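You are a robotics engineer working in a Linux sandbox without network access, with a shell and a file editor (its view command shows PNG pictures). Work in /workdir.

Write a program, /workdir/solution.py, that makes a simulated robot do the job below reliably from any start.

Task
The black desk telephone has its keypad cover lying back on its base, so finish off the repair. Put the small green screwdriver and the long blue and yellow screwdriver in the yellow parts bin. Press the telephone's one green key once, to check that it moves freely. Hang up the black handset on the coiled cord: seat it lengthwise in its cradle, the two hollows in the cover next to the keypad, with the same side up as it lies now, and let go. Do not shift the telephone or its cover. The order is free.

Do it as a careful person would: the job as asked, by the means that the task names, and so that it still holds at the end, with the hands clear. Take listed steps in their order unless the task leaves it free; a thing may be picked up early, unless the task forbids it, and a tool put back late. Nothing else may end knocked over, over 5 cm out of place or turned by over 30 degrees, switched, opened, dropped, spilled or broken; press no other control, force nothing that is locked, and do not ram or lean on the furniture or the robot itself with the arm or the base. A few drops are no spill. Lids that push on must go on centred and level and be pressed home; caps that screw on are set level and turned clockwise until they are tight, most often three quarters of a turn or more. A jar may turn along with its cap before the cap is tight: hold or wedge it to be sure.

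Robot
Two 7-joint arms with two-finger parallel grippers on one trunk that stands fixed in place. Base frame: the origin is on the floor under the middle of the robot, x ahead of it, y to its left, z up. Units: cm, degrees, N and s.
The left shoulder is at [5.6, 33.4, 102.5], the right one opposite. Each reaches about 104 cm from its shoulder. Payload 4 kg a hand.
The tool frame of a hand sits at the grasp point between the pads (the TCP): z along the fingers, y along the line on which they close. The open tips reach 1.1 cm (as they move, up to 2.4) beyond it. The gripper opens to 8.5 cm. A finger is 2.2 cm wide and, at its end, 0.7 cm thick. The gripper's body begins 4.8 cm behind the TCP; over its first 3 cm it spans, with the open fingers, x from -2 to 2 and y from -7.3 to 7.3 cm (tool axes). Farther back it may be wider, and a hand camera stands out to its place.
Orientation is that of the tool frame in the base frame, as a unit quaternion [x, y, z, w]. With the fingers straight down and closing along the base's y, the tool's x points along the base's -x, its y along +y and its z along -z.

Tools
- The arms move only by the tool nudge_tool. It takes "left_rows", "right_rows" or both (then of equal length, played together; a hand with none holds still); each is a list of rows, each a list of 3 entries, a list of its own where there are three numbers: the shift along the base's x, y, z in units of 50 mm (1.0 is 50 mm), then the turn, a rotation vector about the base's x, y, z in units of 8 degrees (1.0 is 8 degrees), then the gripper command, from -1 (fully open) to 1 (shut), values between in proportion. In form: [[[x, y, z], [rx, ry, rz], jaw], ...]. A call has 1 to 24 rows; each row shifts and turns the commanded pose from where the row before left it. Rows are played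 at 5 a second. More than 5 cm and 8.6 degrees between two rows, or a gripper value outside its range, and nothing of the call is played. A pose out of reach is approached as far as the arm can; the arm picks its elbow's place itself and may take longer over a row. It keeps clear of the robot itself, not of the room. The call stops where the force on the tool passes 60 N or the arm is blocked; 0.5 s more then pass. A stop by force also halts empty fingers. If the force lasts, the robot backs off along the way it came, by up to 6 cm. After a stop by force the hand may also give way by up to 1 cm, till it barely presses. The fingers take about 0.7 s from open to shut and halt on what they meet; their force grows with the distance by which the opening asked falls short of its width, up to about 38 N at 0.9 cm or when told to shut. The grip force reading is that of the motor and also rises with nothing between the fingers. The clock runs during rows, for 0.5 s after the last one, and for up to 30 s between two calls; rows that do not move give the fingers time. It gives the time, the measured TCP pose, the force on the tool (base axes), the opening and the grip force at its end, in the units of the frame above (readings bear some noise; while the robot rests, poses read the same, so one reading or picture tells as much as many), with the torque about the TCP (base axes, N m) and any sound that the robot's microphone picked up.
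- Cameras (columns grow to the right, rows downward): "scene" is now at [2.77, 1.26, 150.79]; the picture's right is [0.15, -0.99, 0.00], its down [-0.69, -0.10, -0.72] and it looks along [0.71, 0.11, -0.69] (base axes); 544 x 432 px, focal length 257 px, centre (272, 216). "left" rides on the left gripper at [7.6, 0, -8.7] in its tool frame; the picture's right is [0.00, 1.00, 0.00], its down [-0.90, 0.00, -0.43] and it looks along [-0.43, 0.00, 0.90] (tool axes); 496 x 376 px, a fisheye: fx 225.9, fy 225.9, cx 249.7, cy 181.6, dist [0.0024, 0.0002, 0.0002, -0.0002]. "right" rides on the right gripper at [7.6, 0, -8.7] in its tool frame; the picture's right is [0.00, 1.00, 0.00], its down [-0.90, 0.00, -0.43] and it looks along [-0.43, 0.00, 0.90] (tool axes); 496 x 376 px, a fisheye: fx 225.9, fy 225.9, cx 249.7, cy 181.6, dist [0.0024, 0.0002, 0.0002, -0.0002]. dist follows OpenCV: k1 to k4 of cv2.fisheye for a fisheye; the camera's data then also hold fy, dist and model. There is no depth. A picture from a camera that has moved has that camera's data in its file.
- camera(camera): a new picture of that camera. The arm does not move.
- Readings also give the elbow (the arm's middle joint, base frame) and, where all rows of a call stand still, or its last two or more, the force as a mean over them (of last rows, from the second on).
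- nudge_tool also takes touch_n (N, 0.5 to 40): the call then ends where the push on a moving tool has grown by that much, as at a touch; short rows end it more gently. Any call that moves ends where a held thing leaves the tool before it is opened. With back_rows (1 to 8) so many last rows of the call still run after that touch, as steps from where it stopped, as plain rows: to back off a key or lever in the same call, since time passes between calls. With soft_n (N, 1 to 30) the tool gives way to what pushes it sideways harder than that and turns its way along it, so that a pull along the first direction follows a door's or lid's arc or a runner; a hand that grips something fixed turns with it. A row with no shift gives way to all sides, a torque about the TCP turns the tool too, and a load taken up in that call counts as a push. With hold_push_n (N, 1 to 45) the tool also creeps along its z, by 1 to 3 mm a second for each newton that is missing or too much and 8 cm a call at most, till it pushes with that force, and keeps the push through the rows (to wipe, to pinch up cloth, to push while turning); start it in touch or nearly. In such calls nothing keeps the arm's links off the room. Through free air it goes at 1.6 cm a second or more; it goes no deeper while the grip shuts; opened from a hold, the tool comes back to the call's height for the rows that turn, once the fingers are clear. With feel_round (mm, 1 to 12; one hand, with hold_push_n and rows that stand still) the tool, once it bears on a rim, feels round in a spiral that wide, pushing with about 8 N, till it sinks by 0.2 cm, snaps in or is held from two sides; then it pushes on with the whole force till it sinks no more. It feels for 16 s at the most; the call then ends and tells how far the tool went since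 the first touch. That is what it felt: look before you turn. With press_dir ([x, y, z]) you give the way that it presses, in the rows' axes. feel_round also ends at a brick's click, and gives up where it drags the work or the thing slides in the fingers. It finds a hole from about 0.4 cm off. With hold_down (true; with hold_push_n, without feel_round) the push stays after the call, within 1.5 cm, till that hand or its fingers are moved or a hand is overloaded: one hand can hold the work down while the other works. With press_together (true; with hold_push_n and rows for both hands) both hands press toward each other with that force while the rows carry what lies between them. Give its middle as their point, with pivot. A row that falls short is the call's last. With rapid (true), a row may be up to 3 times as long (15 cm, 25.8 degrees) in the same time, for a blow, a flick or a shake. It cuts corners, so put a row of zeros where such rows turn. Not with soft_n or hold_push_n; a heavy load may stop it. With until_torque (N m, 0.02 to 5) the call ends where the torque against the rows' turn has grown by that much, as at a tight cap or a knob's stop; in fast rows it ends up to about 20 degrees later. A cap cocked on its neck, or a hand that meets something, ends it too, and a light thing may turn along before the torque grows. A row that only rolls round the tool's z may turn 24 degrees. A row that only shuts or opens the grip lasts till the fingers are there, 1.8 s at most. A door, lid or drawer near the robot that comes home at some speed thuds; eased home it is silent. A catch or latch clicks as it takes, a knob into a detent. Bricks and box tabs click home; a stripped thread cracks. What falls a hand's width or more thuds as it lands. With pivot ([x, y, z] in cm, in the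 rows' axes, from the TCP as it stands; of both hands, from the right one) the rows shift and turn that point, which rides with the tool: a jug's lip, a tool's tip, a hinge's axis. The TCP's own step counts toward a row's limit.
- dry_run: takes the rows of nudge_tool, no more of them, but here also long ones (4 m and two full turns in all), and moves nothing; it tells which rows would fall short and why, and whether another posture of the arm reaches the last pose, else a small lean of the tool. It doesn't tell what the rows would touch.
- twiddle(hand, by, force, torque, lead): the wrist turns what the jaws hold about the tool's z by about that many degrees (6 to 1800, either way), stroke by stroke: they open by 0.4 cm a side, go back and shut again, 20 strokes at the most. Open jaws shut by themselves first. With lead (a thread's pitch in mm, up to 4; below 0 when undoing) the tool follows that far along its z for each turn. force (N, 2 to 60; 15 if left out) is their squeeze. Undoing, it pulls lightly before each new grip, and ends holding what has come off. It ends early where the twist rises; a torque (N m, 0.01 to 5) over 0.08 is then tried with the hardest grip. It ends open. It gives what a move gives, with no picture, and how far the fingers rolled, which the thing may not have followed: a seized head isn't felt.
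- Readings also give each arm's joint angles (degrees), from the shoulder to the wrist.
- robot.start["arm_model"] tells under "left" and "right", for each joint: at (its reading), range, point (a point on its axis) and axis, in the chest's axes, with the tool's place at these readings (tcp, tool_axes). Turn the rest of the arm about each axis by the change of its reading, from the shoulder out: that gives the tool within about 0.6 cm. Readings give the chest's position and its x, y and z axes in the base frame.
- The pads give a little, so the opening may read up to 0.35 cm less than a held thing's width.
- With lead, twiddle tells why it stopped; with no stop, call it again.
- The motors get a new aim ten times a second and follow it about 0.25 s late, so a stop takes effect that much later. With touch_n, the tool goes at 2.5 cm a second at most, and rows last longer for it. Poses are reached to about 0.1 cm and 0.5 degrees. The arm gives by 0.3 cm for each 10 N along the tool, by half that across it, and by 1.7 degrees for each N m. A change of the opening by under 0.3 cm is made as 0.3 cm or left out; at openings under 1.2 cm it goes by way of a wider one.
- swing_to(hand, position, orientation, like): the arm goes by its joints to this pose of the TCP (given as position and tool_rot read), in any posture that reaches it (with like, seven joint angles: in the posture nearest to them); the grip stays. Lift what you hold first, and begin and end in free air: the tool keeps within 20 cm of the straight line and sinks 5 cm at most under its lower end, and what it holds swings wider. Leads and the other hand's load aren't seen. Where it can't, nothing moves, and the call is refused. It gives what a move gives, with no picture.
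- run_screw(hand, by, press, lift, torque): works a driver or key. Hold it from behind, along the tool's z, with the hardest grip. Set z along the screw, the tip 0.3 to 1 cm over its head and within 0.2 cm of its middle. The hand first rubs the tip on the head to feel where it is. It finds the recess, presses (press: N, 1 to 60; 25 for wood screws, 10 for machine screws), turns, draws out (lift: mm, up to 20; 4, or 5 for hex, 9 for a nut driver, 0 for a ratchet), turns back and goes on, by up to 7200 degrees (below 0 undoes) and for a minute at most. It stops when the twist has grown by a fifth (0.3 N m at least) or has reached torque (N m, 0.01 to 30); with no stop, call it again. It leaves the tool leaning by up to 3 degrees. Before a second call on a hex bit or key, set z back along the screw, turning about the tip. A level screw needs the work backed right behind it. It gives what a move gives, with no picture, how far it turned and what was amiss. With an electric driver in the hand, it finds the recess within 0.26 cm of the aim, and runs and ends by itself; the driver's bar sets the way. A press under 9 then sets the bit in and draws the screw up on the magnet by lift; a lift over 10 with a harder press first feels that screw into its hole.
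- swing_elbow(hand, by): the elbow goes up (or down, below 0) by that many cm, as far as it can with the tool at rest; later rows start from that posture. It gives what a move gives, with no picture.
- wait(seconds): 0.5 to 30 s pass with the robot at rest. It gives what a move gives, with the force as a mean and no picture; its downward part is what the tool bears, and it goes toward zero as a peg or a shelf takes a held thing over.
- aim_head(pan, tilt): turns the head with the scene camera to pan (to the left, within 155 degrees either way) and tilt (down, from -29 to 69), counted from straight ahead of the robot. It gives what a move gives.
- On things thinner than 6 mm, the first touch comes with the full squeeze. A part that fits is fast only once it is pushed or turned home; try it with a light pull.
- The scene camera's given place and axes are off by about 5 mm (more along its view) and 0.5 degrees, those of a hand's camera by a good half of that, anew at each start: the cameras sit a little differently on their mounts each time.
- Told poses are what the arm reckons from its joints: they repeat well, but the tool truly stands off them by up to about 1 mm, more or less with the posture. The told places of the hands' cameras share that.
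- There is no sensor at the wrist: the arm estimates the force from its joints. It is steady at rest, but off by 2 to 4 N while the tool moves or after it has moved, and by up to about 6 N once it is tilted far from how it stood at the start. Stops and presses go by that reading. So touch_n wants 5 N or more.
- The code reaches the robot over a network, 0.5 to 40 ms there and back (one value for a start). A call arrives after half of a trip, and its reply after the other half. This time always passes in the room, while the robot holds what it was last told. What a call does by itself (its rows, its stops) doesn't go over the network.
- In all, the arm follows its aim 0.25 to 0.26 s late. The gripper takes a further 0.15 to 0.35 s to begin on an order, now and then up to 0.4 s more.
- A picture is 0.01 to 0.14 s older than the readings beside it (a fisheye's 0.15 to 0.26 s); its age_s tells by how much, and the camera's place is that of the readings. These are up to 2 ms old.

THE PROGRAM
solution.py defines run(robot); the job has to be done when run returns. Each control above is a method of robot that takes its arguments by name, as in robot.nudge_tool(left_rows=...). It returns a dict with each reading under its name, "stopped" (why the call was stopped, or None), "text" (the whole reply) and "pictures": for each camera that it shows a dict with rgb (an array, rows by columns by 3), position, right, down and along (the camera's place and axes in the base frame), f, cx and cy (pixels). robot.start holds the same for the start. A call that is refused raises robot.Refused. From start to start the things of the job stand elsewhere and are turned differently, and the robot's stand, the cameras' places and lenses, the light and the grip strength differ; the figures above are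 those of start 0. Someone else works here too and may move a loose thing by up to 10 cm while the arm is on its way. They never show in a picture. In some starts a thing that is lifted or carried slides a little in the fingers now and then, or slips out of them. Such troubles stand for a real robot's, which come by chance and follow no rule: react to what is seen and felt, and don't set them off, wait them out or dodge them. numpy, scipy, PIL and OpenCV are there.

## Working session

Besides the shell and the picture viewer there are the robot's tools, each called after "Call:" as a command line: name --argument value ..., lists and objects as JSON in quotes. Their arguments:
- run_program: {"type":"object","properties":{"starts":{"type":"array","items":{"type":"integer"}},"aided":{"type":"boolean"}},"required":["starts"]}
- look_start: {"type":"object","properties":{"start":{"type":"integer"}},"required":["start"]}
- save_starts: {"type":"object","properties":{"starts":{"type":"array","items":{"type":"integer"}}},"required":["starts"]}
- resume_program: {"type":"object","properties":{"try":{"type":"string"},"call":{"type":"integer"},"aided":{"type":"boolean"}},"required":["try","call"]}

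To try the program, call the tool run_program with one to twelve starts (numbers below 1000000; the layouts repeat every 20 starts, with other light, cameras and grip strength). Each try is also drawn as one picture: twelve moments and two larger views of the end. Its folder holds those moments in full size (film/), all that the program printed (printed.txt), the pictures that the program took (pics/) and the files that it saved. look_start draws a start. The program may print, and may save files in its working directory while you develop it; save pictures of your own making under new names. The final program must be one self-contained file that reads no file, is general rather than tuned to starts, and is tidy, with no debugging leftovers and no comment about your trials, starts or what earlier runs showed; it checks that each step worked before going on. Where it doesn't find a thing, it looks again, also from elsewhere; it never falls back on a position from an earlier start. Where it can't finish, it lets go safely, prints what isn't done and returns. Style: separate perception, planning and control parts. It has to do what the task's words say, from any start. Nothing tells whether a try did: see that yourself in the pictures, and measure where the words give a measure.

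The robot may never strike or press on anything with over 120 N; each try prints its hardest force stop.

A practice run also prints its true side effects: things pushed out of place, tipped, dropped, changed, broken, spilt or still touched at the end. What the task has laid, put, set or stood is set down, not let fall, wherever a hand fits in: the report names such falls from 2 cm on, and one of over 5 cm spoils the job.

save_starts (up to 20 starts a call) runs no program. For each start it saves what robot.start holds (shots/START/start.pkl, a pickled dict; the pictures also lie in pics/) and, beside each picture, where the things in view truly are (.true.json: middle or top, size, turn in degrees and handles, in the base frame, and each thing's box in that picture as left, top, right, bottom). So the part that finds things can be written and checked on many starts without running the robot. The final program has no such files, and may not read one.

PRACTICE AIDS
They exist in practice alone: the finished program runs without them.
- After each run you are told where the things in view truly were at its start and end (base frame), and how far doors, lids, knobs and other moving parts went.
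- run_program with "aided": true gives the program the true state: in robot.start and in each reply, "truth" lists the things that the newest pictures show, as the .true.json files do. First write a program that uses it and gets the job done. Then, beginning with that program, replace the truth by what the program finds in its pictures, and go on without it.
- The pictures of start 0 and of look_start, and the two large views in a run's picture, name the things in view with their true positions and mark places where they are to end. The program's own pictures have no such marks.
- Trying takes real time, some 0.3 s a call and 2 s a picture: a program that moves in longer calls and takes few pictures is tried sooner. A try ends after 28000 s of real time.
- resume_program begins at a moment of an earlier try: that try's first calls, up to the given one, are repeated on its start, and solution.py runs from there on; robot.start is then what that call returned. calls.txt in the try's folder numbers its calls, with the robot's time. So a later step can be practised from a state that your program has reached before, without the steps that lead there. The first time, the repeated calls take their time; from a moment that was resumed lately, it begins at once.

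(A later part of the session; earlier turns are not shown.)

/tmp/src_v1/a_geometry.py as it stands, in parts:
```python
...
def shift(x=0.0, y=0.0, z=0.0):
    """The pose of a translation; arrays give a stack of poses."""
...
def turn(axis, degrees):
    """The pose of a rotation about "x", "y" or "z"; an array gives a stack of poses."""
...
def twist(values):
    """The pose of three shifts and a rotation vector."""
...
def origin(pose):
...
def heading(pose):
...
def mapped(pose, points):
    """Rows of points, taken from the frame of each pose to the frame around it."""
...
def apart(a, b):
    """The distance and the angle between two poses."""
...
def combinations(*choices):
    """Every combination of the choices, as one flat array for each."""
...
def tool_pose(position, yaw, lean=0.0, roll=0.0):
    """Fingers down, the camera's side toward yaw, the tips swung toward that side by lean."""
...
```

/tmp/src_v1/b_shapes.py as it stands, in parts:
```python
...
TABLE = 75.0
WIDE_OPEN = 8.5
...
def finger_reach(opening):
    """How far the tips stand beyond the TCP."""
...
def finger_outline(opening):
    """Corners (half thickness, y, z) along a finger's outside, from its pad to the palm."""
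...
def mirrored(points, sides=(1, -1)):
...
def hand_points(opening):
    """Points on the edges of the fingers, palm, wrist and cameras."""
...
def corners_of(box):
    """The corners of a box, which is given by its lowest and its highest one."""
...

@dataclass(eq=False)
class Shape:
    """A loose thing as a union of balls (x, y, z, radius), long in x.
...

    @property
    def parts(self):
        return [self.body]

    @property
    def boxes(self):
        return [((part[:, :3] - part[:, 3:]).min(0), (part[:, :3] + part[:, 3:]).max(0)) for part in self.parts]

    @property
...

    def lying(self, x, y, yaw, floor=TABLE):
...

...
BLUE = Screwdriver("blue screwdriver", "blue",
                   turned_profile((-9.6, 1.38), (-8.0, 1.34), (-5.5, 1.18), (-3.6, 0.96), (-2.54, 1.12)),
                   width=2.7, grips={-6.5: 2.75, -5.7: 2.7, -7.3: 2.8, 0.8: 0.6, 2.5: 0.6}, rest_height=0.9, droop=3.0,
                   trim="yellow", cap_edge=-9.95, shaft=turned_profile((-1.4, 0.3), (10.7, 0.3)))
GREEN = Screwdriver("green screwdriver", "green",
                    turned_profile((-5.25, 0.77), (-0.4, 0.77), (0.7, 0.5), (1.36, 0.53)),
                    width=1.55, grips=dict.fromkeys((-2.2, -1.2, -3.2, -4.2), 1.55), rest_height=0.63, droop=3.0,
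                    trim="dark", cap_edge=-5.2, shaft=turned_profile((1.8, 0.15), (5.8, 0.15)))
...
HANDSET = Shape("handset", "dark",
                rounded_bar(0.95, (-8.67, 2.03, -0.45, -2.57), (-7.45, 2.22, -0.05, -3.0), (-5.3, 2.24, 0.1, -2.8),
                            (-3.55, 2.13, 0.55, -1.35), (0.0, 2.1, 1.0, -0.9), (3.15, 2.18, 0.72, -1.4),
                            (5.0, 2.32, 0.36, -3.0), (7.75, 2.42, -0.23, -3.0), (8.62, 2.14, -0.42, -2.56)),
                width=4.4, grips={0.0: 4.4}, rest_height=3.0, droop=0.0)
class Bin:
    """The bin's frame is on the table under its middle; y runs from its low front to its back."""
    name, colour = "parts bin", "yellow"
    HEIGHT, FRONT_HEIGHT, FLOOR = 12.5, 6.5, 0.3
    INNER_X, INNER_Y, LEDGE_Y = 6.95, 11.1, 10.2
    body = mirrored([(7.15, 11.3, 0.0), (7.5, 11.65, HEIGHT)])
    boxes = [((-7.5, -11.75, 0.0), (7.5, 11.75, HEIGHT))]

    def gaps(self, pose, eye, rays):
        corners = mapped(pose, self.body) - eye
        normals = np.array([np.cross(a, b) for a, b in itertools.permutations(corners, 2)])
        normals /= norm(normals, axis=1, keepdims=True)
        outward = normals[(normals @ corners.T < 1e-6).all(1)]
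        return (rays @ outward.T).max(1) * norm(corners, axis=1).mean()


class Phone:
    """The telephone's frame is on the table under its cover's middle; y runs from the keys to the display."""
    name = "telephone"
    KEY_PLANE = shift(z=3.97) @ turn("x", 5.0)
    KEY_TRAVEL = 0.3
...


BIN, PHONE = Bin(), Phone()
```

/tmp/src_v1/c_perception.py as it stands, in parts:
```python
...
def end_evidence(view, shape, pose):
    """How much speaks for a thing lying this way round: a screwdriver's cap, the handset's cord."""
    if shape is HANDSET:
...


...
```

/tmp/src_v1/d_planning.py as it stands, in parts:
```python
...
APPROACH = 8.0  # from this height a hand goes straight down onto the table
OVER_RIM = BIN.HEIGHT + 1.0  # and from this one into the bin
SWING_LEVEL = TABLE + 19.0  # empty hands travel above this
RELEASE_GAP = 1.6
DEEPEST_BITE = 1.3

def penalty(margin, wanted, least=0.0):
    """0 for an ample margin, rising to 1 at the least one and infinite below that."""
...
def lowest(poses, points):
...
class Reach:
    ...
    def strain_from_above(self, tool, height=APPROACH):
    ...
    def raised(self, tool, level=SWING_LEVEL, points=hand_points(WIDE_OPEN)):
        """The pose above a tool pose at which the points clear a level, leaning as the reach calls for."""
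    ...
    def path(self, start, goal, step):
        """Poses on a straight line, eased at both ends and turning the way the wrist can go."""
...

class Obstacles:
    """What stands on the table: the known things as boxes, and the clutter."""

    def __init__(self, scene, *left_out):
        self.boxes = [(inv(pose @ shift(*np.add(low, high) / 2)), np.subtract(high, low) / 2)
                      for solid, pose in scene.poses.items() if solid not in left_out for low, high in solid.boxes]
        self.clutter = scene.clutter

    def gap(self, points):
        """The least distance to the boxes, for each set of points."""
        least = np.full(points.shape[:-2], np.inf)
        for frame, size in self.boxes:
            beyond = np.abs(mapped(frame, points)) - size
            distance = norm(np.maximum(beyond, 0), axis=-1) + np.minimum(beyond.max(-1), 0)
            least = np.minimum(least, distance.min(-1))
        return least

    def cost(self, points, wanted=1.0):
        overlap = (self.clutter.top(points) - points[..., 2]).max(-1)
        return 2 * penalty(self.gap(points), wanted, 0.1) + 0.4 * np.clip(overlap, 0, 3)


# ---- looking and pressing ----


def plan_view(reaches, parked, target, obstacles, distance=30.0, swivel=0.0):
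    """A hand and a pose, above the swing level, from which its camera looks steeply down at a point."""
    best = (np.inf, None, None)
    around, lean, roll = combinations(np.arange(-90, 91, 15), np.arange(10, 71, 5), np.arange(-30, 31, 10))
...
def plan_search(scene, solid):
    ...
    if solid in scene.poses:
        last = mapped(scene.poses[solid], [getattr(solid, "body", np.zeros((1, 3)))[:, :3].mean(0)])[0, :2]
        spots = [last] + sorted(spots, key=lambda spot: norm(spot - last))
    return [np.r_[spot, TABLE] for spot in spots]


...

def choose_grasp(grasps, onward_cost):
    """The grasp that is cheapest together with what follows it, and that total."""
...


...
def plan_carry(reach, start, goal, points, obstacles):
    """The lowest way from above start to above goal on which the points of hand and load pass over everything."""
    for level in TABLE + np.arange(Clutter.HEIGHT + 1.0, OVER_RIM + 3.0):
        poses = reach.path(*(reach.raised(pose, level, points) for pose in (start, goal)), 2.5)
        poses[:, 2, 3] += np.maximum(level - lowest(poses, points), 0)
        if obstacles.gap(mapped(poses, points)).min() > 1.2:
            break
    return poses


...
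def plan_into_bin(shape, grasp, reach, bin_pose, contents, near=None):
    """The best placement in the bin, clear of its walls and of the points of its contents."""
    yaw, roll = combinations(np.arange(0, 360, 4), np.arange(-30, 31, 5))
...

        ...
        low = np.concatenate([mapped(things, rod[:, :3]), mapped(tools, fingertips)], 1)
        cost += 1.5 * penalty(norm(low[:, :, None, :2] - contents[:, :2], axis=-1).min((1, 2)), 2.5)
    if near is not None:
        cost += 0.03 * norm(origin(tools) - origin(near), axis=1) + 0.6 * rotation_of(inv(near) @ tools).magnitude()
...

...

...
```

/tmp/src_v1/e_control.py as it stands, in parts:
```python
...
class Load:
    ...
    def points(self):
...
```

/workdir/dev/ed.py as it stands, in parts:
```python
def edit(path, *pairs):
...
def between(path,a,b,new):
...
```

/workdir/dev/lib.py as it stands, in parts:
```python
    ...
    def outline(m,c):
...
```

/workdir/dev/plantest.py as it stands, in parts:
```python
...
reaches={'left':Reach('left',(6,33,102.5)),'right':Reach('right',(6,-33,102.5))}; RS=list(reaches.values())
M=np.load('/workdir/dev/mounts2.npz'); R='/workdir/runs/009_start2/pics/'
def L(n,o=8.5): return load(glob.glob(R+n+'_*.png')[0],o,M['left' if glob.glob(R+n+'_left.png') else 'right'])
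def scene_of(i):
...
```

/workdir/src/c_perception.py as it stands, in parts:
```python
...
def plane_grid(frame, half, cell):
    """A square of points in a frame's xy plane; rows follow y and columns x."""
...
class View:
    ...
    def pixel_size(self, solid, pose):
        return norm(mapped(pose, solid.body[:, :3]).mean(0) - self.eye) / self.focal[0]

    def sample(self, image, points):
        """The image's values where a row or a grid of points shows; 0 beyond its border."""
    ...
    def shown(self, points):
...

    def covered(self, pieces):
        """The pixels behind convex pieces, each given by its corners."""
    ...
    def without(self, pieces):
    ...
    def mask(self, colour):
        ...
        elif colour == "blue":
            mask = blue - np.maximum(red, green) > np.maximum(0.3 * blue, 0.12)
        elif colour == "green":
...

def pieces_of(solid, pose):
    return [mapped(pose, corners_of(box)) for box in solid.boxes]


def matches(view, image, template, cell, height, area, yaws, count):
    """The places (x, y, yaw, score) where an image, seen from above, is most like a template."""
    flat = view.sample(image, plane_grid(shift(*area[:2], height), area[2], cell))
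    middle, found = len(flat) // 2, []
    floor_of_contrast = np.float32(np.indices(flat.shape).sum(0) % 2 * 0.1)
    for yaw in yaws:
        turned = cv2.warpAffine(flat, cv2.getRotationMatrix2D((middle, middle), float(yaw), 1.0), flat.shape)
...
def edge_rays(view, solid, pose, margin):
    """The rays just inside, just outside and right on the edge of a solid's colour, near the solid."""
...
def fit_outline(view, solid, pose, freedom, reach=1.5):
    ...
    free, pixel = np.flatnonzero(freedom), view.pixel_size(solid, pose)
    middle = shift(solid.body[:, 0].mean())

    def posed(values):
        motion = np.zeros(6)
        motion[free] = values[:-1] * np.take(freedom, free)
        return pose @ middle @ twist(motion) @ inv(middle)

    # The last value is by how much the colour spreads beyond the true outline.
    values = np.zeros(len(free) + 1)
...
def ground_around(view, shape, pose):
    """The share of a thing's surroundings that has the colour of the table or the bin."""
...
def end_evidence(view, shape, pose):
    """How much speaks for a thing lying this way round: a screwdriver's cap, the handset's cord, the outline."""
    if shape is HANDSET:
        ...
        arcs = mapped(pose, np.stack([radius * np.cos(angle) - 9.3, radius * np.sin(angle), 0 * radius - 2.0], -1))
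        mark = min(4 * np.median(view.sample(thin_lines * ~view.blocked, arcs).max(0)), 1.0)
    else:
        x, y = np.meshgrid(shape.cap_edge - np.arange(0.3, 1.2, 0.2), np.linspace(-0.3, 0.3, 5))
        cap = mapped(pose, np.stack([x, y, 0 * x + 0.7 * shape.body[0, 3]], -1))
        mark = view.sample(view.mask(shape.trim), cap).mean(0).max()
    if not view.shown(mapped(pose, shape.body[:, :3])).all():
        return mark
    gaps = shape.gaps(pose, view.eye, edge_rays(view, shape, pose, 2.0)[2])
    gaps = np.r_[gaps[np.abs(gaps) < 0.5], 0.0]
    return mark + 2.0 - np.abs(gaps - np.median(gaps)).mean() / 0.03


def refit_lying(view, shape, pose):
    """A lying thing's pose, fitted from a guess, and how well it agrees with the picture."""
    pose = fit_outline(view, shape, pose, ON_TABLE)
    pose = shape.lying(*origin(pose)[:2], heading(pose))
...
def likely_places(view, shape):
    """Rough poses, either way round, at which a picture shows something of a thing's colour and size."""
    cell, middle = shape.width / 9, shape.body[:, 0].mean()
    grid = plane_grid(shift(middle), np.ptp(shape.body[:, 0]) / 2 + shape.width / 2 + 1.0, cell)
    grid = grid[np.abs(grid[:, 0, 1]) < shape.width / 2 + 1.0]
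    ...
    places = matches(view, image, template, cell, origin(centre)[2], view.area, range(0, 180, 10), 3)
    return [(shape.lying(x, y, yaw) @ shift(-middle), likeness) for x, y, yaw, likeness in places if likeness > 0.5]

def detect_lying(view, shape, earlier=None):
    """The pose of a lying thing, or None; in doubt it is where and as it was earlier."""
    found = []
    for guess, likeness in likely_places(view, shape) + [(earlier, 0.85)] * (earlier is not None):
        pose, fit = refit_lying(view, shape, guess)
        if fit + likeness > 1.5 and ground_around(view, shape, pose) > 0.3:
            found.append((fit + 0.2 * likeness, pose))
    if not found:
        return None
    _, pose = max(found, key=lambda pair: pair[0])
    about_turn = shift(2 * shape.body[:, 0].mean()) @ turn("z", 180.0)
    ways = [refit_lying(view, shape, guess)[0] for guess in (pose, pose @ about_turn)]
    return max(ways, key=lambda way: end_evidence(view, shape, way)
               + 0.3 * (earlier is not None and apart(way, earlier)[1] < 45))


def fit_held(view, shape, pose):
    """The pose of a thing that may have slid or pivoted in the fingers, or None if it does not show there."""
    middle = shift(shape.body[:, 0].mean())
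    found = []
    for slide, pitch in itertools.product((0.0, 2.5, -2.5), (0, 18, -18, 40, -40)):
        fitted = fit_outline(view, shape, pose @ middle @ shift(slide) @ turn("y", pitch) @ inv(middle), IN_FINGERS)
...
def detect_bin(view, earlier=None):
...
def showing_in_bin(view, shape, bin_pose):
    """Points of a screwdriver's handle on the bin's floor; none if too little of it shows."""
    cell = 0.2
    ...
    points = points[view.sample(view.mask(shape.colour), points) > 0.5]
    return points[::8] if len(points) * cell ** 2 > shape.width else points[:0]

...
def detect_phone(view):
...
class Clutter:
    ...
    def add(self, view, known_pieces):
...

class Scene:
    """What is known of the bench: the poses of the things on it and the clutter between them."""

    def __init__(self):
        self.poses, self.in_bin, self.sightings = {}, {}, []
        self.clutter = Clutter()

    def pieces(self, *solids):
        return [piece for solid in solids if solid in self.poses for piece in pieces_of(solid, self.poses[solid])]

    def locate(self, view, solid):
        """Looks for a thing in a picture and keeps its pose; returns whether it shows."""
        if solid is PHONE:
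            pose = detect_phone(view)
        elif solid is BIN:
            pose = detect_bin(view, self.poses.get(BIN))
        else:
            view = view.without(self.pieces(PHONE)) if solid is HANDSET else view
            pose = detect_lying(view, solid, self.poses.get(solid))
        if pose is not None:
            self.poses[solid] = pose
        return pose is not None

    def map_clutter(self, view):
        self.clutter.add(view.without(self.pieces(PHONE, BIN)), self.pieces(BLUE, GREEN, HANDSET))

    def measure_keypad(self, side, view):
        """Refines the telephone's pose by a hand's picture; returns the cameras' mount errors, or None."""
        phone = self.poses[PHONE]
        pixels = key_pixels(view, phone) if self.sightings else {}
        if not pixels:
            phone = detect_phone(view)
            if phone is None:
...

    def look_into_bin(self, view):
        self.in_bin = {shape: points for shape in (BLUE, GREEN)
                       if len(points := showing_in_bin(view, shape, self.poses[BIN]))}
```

View /workdir/view/a.png

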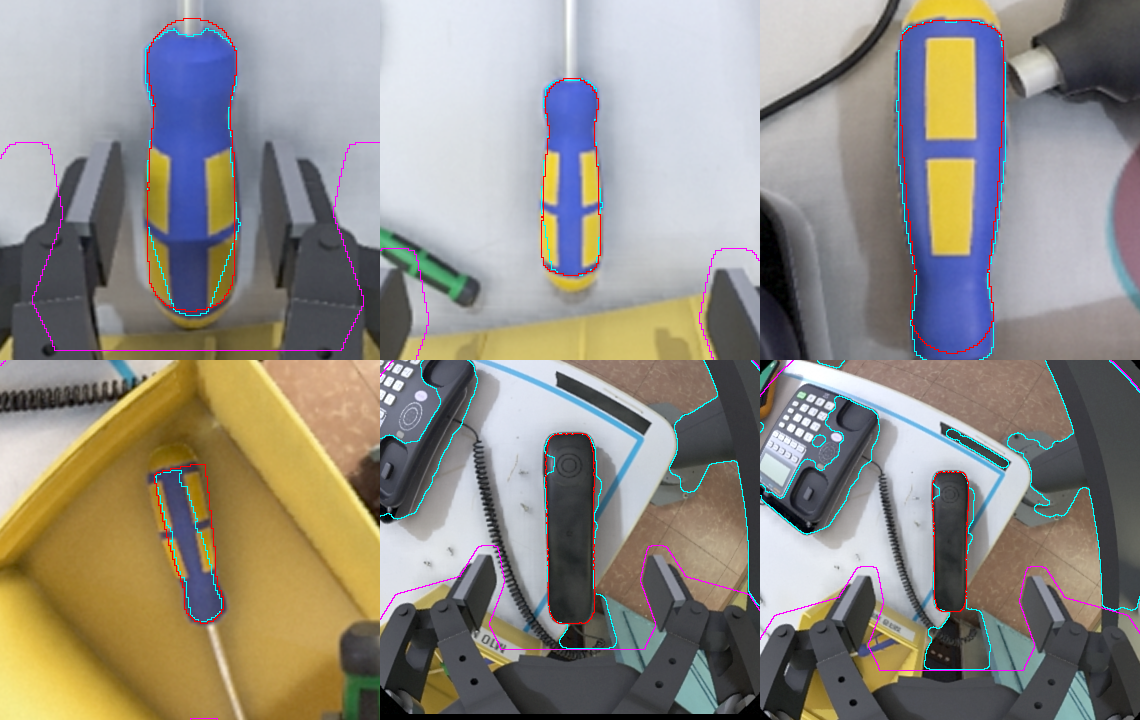

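```bash
cd /workdir && cat > /tmp/e2.py <<'E'
import sys; sys.path.insert(0,'/workdir/dev')
from ed import *
edit('c_perception.py',
('mask = blue - np.maximum(red, green) > np.maximum(0.3 * blue, 0.12)','mask = blue - np.maximum(red, green) > np.maximum(np.maximum(0.2 * blue, 0.06), 1.6 * (green - red))'))
between('c_perception.py','    for guess, likeness in likely_places(view, shape) +','    if not found:','''    for guess, likeness in likely_places(view, shape) + [(earlier, 0.85)] * (earlier is not None):
        pose, fit = refit_lying(view, shape, guess)
        expected = earlier is not None and norm(middle_of(shape, pose) - middle_of(shape, earlier)) < 12.0
        convincing = fit + likeness > 1.35 if expected else fit + likeness > 1.5 and view.shows_whole(shape, pose)
        if convincing and ground_around(view, shape, pose) > 0.35:
            found.append((fit + 0.2 * likeness, pose))
''')
edit('c_perception.py',
('''    if not view.shown(mapped(pose, shape.body[:, :3])).all():
        return mark
    gaps = shape.gaps(pose, view.eye, edge_rays(view, shape, pose, 2.0)[2])
    gaps = np.r_[gaps[np.abs(gaps) < 0.5], 0.0]
    return mark + 2.0 - np.abs(gaps - np.median(gaps)).mean() / 0.03
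''','''    return mark


def unevenness(view, shape, pose):
    """How much the edge of a thing's colour strays from its outline."""
    gaps = shape.gaps(pose, view.eye, edge_rays(view, shape, pose, 2.0)[2])
    gaps = np.r_[gaps[np.abs(gaps) < 0.5], 0.0]
    return np.abs(gaps - np.median(gaps)).mean()
'''),
('''a screwdriver's cap, the handset's cord, the outline."""''','''a screwdriver's cap, the handset's cord."""'''),
('''        mark = min(4 * np.median(view.sample(thin_lines * ~view.blocked, arcs).max(0)), 1.0)
    else:
        x, y = np.meshgrid(shape.cap_edge - np.arange(0.3, 1.2, 0.2), np.linspace(-0.3, 0.3, 5))
        cap = mapped(pose, np.stack([x, y, 0 * x + 0.7 * shape.body[0, 3]], -1))
        mark = view.sample(view.mask(shape.trim), cap).mean(0).max()
    return mark
''','''        return min(4 * np.median(view.sample(thin_lines * ~view.blocked, arcs).max(0)), 1.0)
    x, y = np.meshgrid(shape.cap_edge - np.arange(0.3, 1.2, 0.2), np.linspace(-0.3, 0.3, 5))
    cap = mapped(pose, np.stack([x, y, 0 * x + 0.7 * shape.body[0, 3]], -1))
    return view.sample(view.mask(shape.trim), cap).mean(0).max()
'''),
('''    return max(ways, key=lambda way: end_evidence(view, shape, way)
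               + 0.3 * (earlier is not None and apart(way, earlier)[1] < 45))
''','''    outline_weight = 30.0 * view.shows_whole(shape, pose)
    return max(ways, key=lambda way: end_evidence(view, shape, way) - outline_weight * unevenness(view, shape, way)
               + 0.3 * (earlier is not None and apart(way, earlier)[1] < 45))
'''),
('''    def covered(self, pieces):''','''    def shows_whole(self, solid, pose):
        return self.shown(mapped(pose, solid.body[:, :3])).all()

    def covered(self, pieces):'''),
('''        return norm(mapped(pose, solid.body[:, :3]).mean(0) - self.eye) / self.focal[0]''','''        return norm(middle_of(solid, pose) - self.eye) / self.focal[0]'''),
('''def pieces_of(solid, pose):
    return [mapped(pose, corners_of(box)) for box in solid.boxes]


''',''),
('''    """Points of a screwdriver's handle on the bin's floor; none if too little of it shows."""''','''    """Where a screwdriver's handle shows over the bin's floor, or None."""'''),
('''    return points[::8] if len(points) * cell ** 2 > shape.width else points[:0]''','''    return points.mean(0) if len(points) * cell ** 2 > shape.width else None'''),
)
between('c_perception.py','class Scene:','    def map_clutter','''class Scene:
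    """What is known of the bench: the poses of the things on it and the clutter between them."""

    def __init__(self):
        self.poses, self.sightings = {}, []
        self.clutter = Clutter()

    def pieces(self, *solids):
        return [piece for solid in solids if solid in self.poses for piece in pieces_of(solid, self.poses[solid])]

    def over_bin(self, point):
        return BIN in self.poses and BIN.encloses(mapped(inv(self.poses[BIN]), [point])[0])

    def in_bin(self, shape):
        return shape in self.poses and self.over_bin(middle_of(shape, self.poses[shape]))

    def lay(self, shape, pose):
        """Notes that a thing lies below a pose, on the table or on the bin's floor."""
        floor = TABLE + BIN.FLOOR * self.over_bin(middle_of(shape, pose))
        self.poses[shape] = shape.lying(*origin(pose)[:2], heading(pose), floor)

    def locate(self, view, solid):
        """Looks for a thing in a picture and keeps its pose; returns whether it shows."""
        if isinstance(solid, Shape):
            view = view.without(self.pieces(PHONE)) if solid is HANDSET else view
            if (pose := detect_lying(view, solid, self.poses.get(solid))) is not None:
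                self.lay(solid, pose)
        elif (pose := detect_bin(view, self.poses.get(BIN)) if solid is BIN else detect_phone(view)) is not None:
            self.poses[solid] = pose
        return pose is not None

''')
between('c_perception.py','    def look_into_bin','\n\n\n' if False else 'if len(points := showing_in_bin(view, shape, self.poses[BIN]))}','''    def look_into_bin(self, view):
        """Updates where the screwdrivers are; returns those that show in the bin."""
        inside = {shape: showing_in_bin(view, shape, self.poses[BIN]) for shape in (BLUE, GREEN)}
        for shape, handle in inside.items():
            self.locate(view, shape)
            if handle is not None and not self.in_bin(shape):
                self.lay(shape, shift(*handle) @ turn("z", heading(self.poses[BIN]) + 90.0) @ inv(shape.middle))
        return {shape for shape, handle in inside.items() if handle is not None}
@@''')
edit('c_perception.py',('@@if len(points := showing_in_bin(view, shape, self.poses[BIN]))}\n',''),
('''    middle = shift(solid.body[:, 0].mean())

    def posed(values):
        motion = np.zeros(6)
        motion[free] = values[:-1] * np.take(freedom, free)
        return pose @ middle @ twist(motion) @ inv(middle)
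''','''
    def posed(values):
        motion = np.zeros(6)
        motion[free] = values[:-1] * np.take(freedom, free)
        return pose @ solid.middle @ twist(motion) @ inv(solid.middle)
'''),
('''    cell, middle = shape.width / 9, shape.body[:, 0].mean()
    grid = plane_grid(shift(middle),''','''    cell = shape.width / 9
    grid = plane_grid(shape.middle,'''),
('''    return [(shape.lying(x, y, yaw) @ shift(-middle), likeness) for x, y, yaw, likeness in places if likeness > 0.5]''',
 '''    return [(shape.lying(x, y, yaw) @ inv(shape.middle), likeness) for x, y, yaw, likeness in places if likeness > 0.5]'''),
('''about_turn = shift(2 * shape.body[:, 0].mean()) @ turn("z", 180.0)''','''about_turn = shape.middle @ turn("z", 180.0) @ inv(shape.middle)'''),
('''    middle = shift(shape.body[:, 0].mean())
    found = []
    for slide''','''    middle, found = shape.middle, []
    for slide'''))
edit('b_shapes.py',
('''@dataclass(eq=False)
class Shape:''','''def pieces_of(solid, pose):
    return [mapped(pose, corners_of(box)) for box in solid.boxes]


def middle_of(solid, pose):
    return origin(pose @ solid.middle)


@dataclass(eq=False)
class Shape:'''),
('''    @property
    def parts(self):
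        return [self.body]
''','''    @property
    def middle(self):
        return shift(self.body[:, 0].mean())

    @property
    def parts(self):
        return [self.body]
'''),
('''    name, colour = "parts bin", "yellow"
''','''    name, colour, middle = "parts bin", "yellow", np.eye(4)
'''),
('''    boxes = [((-7.5, -11.75, 0.0), (7.5, 11.75, HEIGHT))]
''','''    boxes = [((-7.5, -11.75, 0.0), (7.5, 11.75, HEIGHT))]
    # The walls as a hand inside meets them: the sides, the back with its ledge, the front and its two posts.
    walls = [((-30.0, -12.0, 0.0), (-7.1, 30.0, HEIGHT)), ((7.1, -12.0, 0.0), (30.0, 30.0, HEIGHT)),
             ((-30.0, LEDGE_Y, 0.0), (30.0, 30.0, HEIGHT)), ((-30.0, -30.0, 0.0), (30.0, -INNER_Y, FRONT_HEIGHT)),
             ((-30.0, -30.0, 0.0), (-5.0, -INNER_Y, HEIGHT)), ((5.0, -30.0, 0.0), (30.0, -INNER_Y, HEIGHT))]

    def encloses(self, point):
        return abs(point[0]) < self.INNER_X + 0.2 and abs(point[1]) < self.INNER_Y + 0.2
'''),
('''    name = "telephone"
''','''    name, middle = "telephone", np.eye(4)
'''),
('''grips={-6.5: 2.75, -5.7: 2.7, -7.3: 2.8, 0.8: 0.6, 2.5: 0.6}, rest_height=0.9, droop=3.0,
                   trim="yellow",''','''grips={-6.5: 2.75, -5.7: 2.7, -7.3: 2.8, 0.8: 0.6, 2.5: 0.6, 5.0: 0.6},
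                   rest_height=0.9, droop=3.0, trim="yellow",'''),
('''trim="yellow", cap_edge=-9.95, shaft=''','''trim="yellow", cap_edge=-9.95,
                   shaft='''))

between('d_planning.py','class Obstacles:','# ---- looking and pressing','''class Obstacles:
    """What stands on the table: the known things as boxes, and the clutter; of the bin, it may be the inside."""

    def __init__(self, scene, *left_out, inside_bin=False):
        self.firm, self.light = [], []
        for solid, pose in scene.poses.items():
            for low, high in () if solid in left_out else BIN.walls if solid is BIN and inside_bin else solid.boxes:
                box = (inv(pose @ shift(*np.add(low, high) / 2)), np.subtract(high, low) / 2)
                (self.light if isinstance(solid, Screwdriver) else self.firm).append(box)
        self.clutter = Clutter() if inside_bin else scene.clutter

    def gap(self, points, boxes=None):
        """The least distance to the boxes, for each set of points."""
        least = np.full(points.shape[:-2], np.inf)
        for frame, size in self.firm + self.light if boxes is None else boxes:
            beyond = np.abs(mapped(frame, points)) - size
            distance = norm(np.maximum(beyond, 0), axis=-1) + np.minimum(beyond.max(-1), 0)
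            least = np.minimum(least, distance.min(-1))
        return least

    def cost(self, points, wanted=1.0):
        """Infinite where the points touch a firm thing; a screwdriver or the clutter may be brushed at a price."""
        overlap = (self.clutter.top(points) - points[..., 2]).max(-1)
        return (2 * penalty(self.gap(points, self.firm), wanted, 0.1)
                + 4 * penalty(self.gap(points, self.light), wanted, -1.5) + 0.4 * np.clip(overlap, 0, 3))


''')
edit('d_planning.py',
('''        last = mapped(scene.poses[solid], [getattr(solid, "body", np.zeros((1, 3)))[:, :3].mean(0)])[0, :2]
''','''        last = middle_of(solid, scene.poses[solid])[:2]
'''),
('OVER_RIM = BIN.HEIGHT + 1.0','OVER_RIM = BIN.HEIGHT + 1.3'),
('DEEPEST_BITE = 1.3','DEEPEST_BITE = 1.5'))
between('d_planning.py','@dataclass\nclass Grasp:','def choose_grasp','''def lowered(tools, opening, floor, most):
    """The poses moved along the fingers till the hand meets the floor at this opening, but no further than most."""
    room = (lowest(tools, hand_points(opening)) - floor) / -tools[..., 2, 2]
    return tools @ shift(z=np.minimum(room, most))


def entering(tools, width, opening, floor):
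    """The poses at which fingers at this opening come as far down as they can of what they will when shut."""
    return lowered(tools, opening, floor, finger_reach(width) - finger_reach(opening))


def higher_pad(tools, opening):
    """How far down the higher of the two pads comes."""
    corners = mapped(tools, mirrored(finger_outline(opening)[:1]))[..., 2]
    return np.maximum(corners[..., :2].min(-1), corners[..., 2:].min(-1))


@dataclass
class Grasp:
    """A way to take a thing; hold is the thing's pose in the tool's frame once the fingers are shut on width."""
    side: str
    tool: np.ndarray
    opening: float
    width: float
    floor: float
    hold: np.ndarray
    style: tuple
    cost: float

    def entering(self, opening):
        return entering(self.tool, self.width, opening, self.floor)


# Pairs of how far the hand stands off the thing's middle, and the gap at the nearer pad.
PLAIN_FIT = [(0.0, 0.7)]
WIDE_FITS = [(0.0, 1.3), (0.0, 0.8)]
TIGHT_FITS = PLAIN_FIT + [(0.0, 0.4)] + [(off * sign, 0.45) for off in (0.6, 1.2, 1.8, 2.4, 3.0) for sign in (1, -1)]


def plan_grasps(shape, pose, reaches, obstacles, fits, rolls=(0, 4, -4, 8, -8, 14, -14), rise=APPROACH):
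    """The best grasp of each style (hand, place on the thing, camera's side, lean)."""
    best, floor = {}, origin(pose)[2] - shape.rest_height
    flip, lean, roll = combinations((0, 180), np.arange(-42, 43, 6), rolls)
    along = turn("z", heading(pose))
    tilted = along @ turn("x", roll) @ turn("z", flip) @ tool_pose((0, 0, 0), 0, lean)
    for (grip, width), (off, slack) in itertools.product(shape.grips.items(), fits):
        opening = width + 2 * (abs(off) + slack)
        if opening > WIDE_OPEN:
            continue
        pushed = shift(*(off * along[:3, 1])) @ pose
        spot = origin(pushed @ shift(grip))
        tips_on_spot = shift(*spot) @ tilted @ shift(z=-finger_reach(width))
        tools = lowered(tips_on_spot, width + 0.6, floor, DEEPEST_BITE)
        entries = entering(tools, width, opening, floor)
        bite = (inv(tips_on_spot) @ tools)[:, 2, 3] + 0.6 * np.abs(np.tan(np.radians(lean)))
        cost = (3 * penalty(bite, 1.2, 0.1) + penalty(spot[2] - higher_pad(entries, opening), 0.2, -0.4)
                + 0.1 * abs(grip - next(iter(shape.grips))) + 0.4 * (lean / 30) ** 2 + 0.1 * (roll / 10) ** 2
                + 0.4 * abs(off) + (fits[0][1] - slack))
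        strains = [reach.strain_from_above(tools, rise) for reach in reaches]
        usable = np.isfinite(cost + np.min(strains, 0))
        cost[usable] += obstacles.cost(mapped(entries[usable], hand_points(opening)))
        for reach, strain in zip(reaches, strains):
            for k in np.flatnonzero(np.isfinite(cost + strain)):
                style = (reach.side, grip, int(flip[k]), int(lean[k]))
                if style not in best or cost[k] + strain[k] < best[style].cost:
                    best[style] = Grasp(reach.side, tools[k], opening, width, floor, inv(tools[k]) @ pushed,
                                        style, cost[k] + strain[k])
    return list(best.values())


''')
edit('d_planning.py',
('''    """The lowest way from above start to above goal on which the points of hand and load pass over everything."""
    for level in TABLE + np.arange(Clutter.HEIGHT + 1.0, OVER_RIM + 3.0):
        poses = reach.path(*(reach.raised(pose, level, points) for pose in (start, goal)), 2.5)
        poses[:, 2, 3] += np.maximum(level - lowest(poses, points), 0)
        if obstacles.gap(mapped(poses, points)).min() > 1.2:
            break
    return poses
''','''    """The lowest way from start to goal on which the points of hand and load pass over everything."""
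    for level in TABLE + np.arange(Clutter.HEIGHT + 1.0, OVER_RIM + 3.0, 0.5):
        ends = [pose if lowest(pose, points) > level else reach.raised(pose, level, points) for pose in (start, goal)]
        poses = reach.path(*ends, 2.5)
        poses[:, 2, 3] += np.maximum(level - lowest(poses, points), 0)
        if obstacles.gap(mapped(poses, points)).min() > 1.0:
            break
    return poses
'''),
('''    """The best placement in the bin, clear of its walls and of the points of its contents."""''',
 '''    """The best placement in the bin, clear of its walls and, as far as may be, of the balls of its contents."""'''),
('''        cost += 1.5 * penalty(norm(low[:, :, None, :2] - contents[:, :2], axis=-1).min((1, 2)), 2.5)
''','''        gaps = norm(low[:, :, None, :2] - contents[:, :2], axis=-1).min(1) - contents[:, 3]
        cost += ((0.3 + contents[:, 3]) * penalty(gaps, 1.8, -1.5) * 3).max(1)
'''))
E
python /tmp/e2.py && cd dev && cat > p2.py <<'E'
from plantest import *
rng=np.random.default_rng(1)
for i in (2,5,0):
  sc=scene_of(i); B=sc.poses[BIN]; sc.poses.pop(BLUE); sc.poses.pop(GREEN)
  for shape in (GREEN,BLUE):
    res=[]
    while len(res)<40:
        loc=shape.lying(rng.uniform(-7,7),rng.uniform(-11,11),rng.uniform(0,360),BIN.FLOOR)
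        pts=np.vstack(shape.parts); q=mapped(loc,pts[:,:3])
        if (np.abs(q[:,0])+pts[:,3]).max()>6.95 or (np.abs(q[:,1])+pts[:,3]).max()>11.1: continue
        t=time.time()
        gs=plan_grasps(shape,B@loc,RS,Obstacles(sc,shape,inside_bin=True),TIGHT_FITS[:6],np.arange(-24,25,2),OVER_RIM)
        res.append((min([g.cost for g in gs],default=np.inf),middle_of(shape,loc)[:2].round(1),round(float(heading(loc)))))
    print(i,shape.name,'feasible %.2f'%np.mean([np.isfinite(r[0]) for r in res]),'%.1fs'%(time.time()-t)); print('   fails',[(tuple(map(float,r[1])),r[2]) for r in res if not np.isfinite(r[0])][:14])
E
time python p2.py
```

```text
2 green screwdriver feasible 0.85 0.8s
   fails [((-4.6, -4.2), 83), ((4.7, -2.6), 98), ((-1.1, 9.3), 1), ((5.7, -3.6), 95), ((-4.4, 3.2), -80), ((-5.8, -6.0), 92)]
2 blue screwdriver feasible 1.00 2.7s
   fails []
5 green screwdriver feasible 0.90 1.5s
   fails [((-1.3, 6.9), 26), ((-5.3, -1.9), -96), ((4.6, -5.2), 82), ((-3.0, -7.3), 32)]
5 blue screwdriver feasible 0.97 3.1s
   fails [((5.2, -6.0), 88)]
0 green screwdriver feasible 0.93 0.5s
   fails [((4.9, 5.9), -83), ((-5.3, -2.0), -99), ((4.5, -6.2), 99)]
0 blue screwdriver feasible 1.00 2.8s
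   fails []
real	7m51.640s
user	7m50.917s
sys	0m0.584s
```

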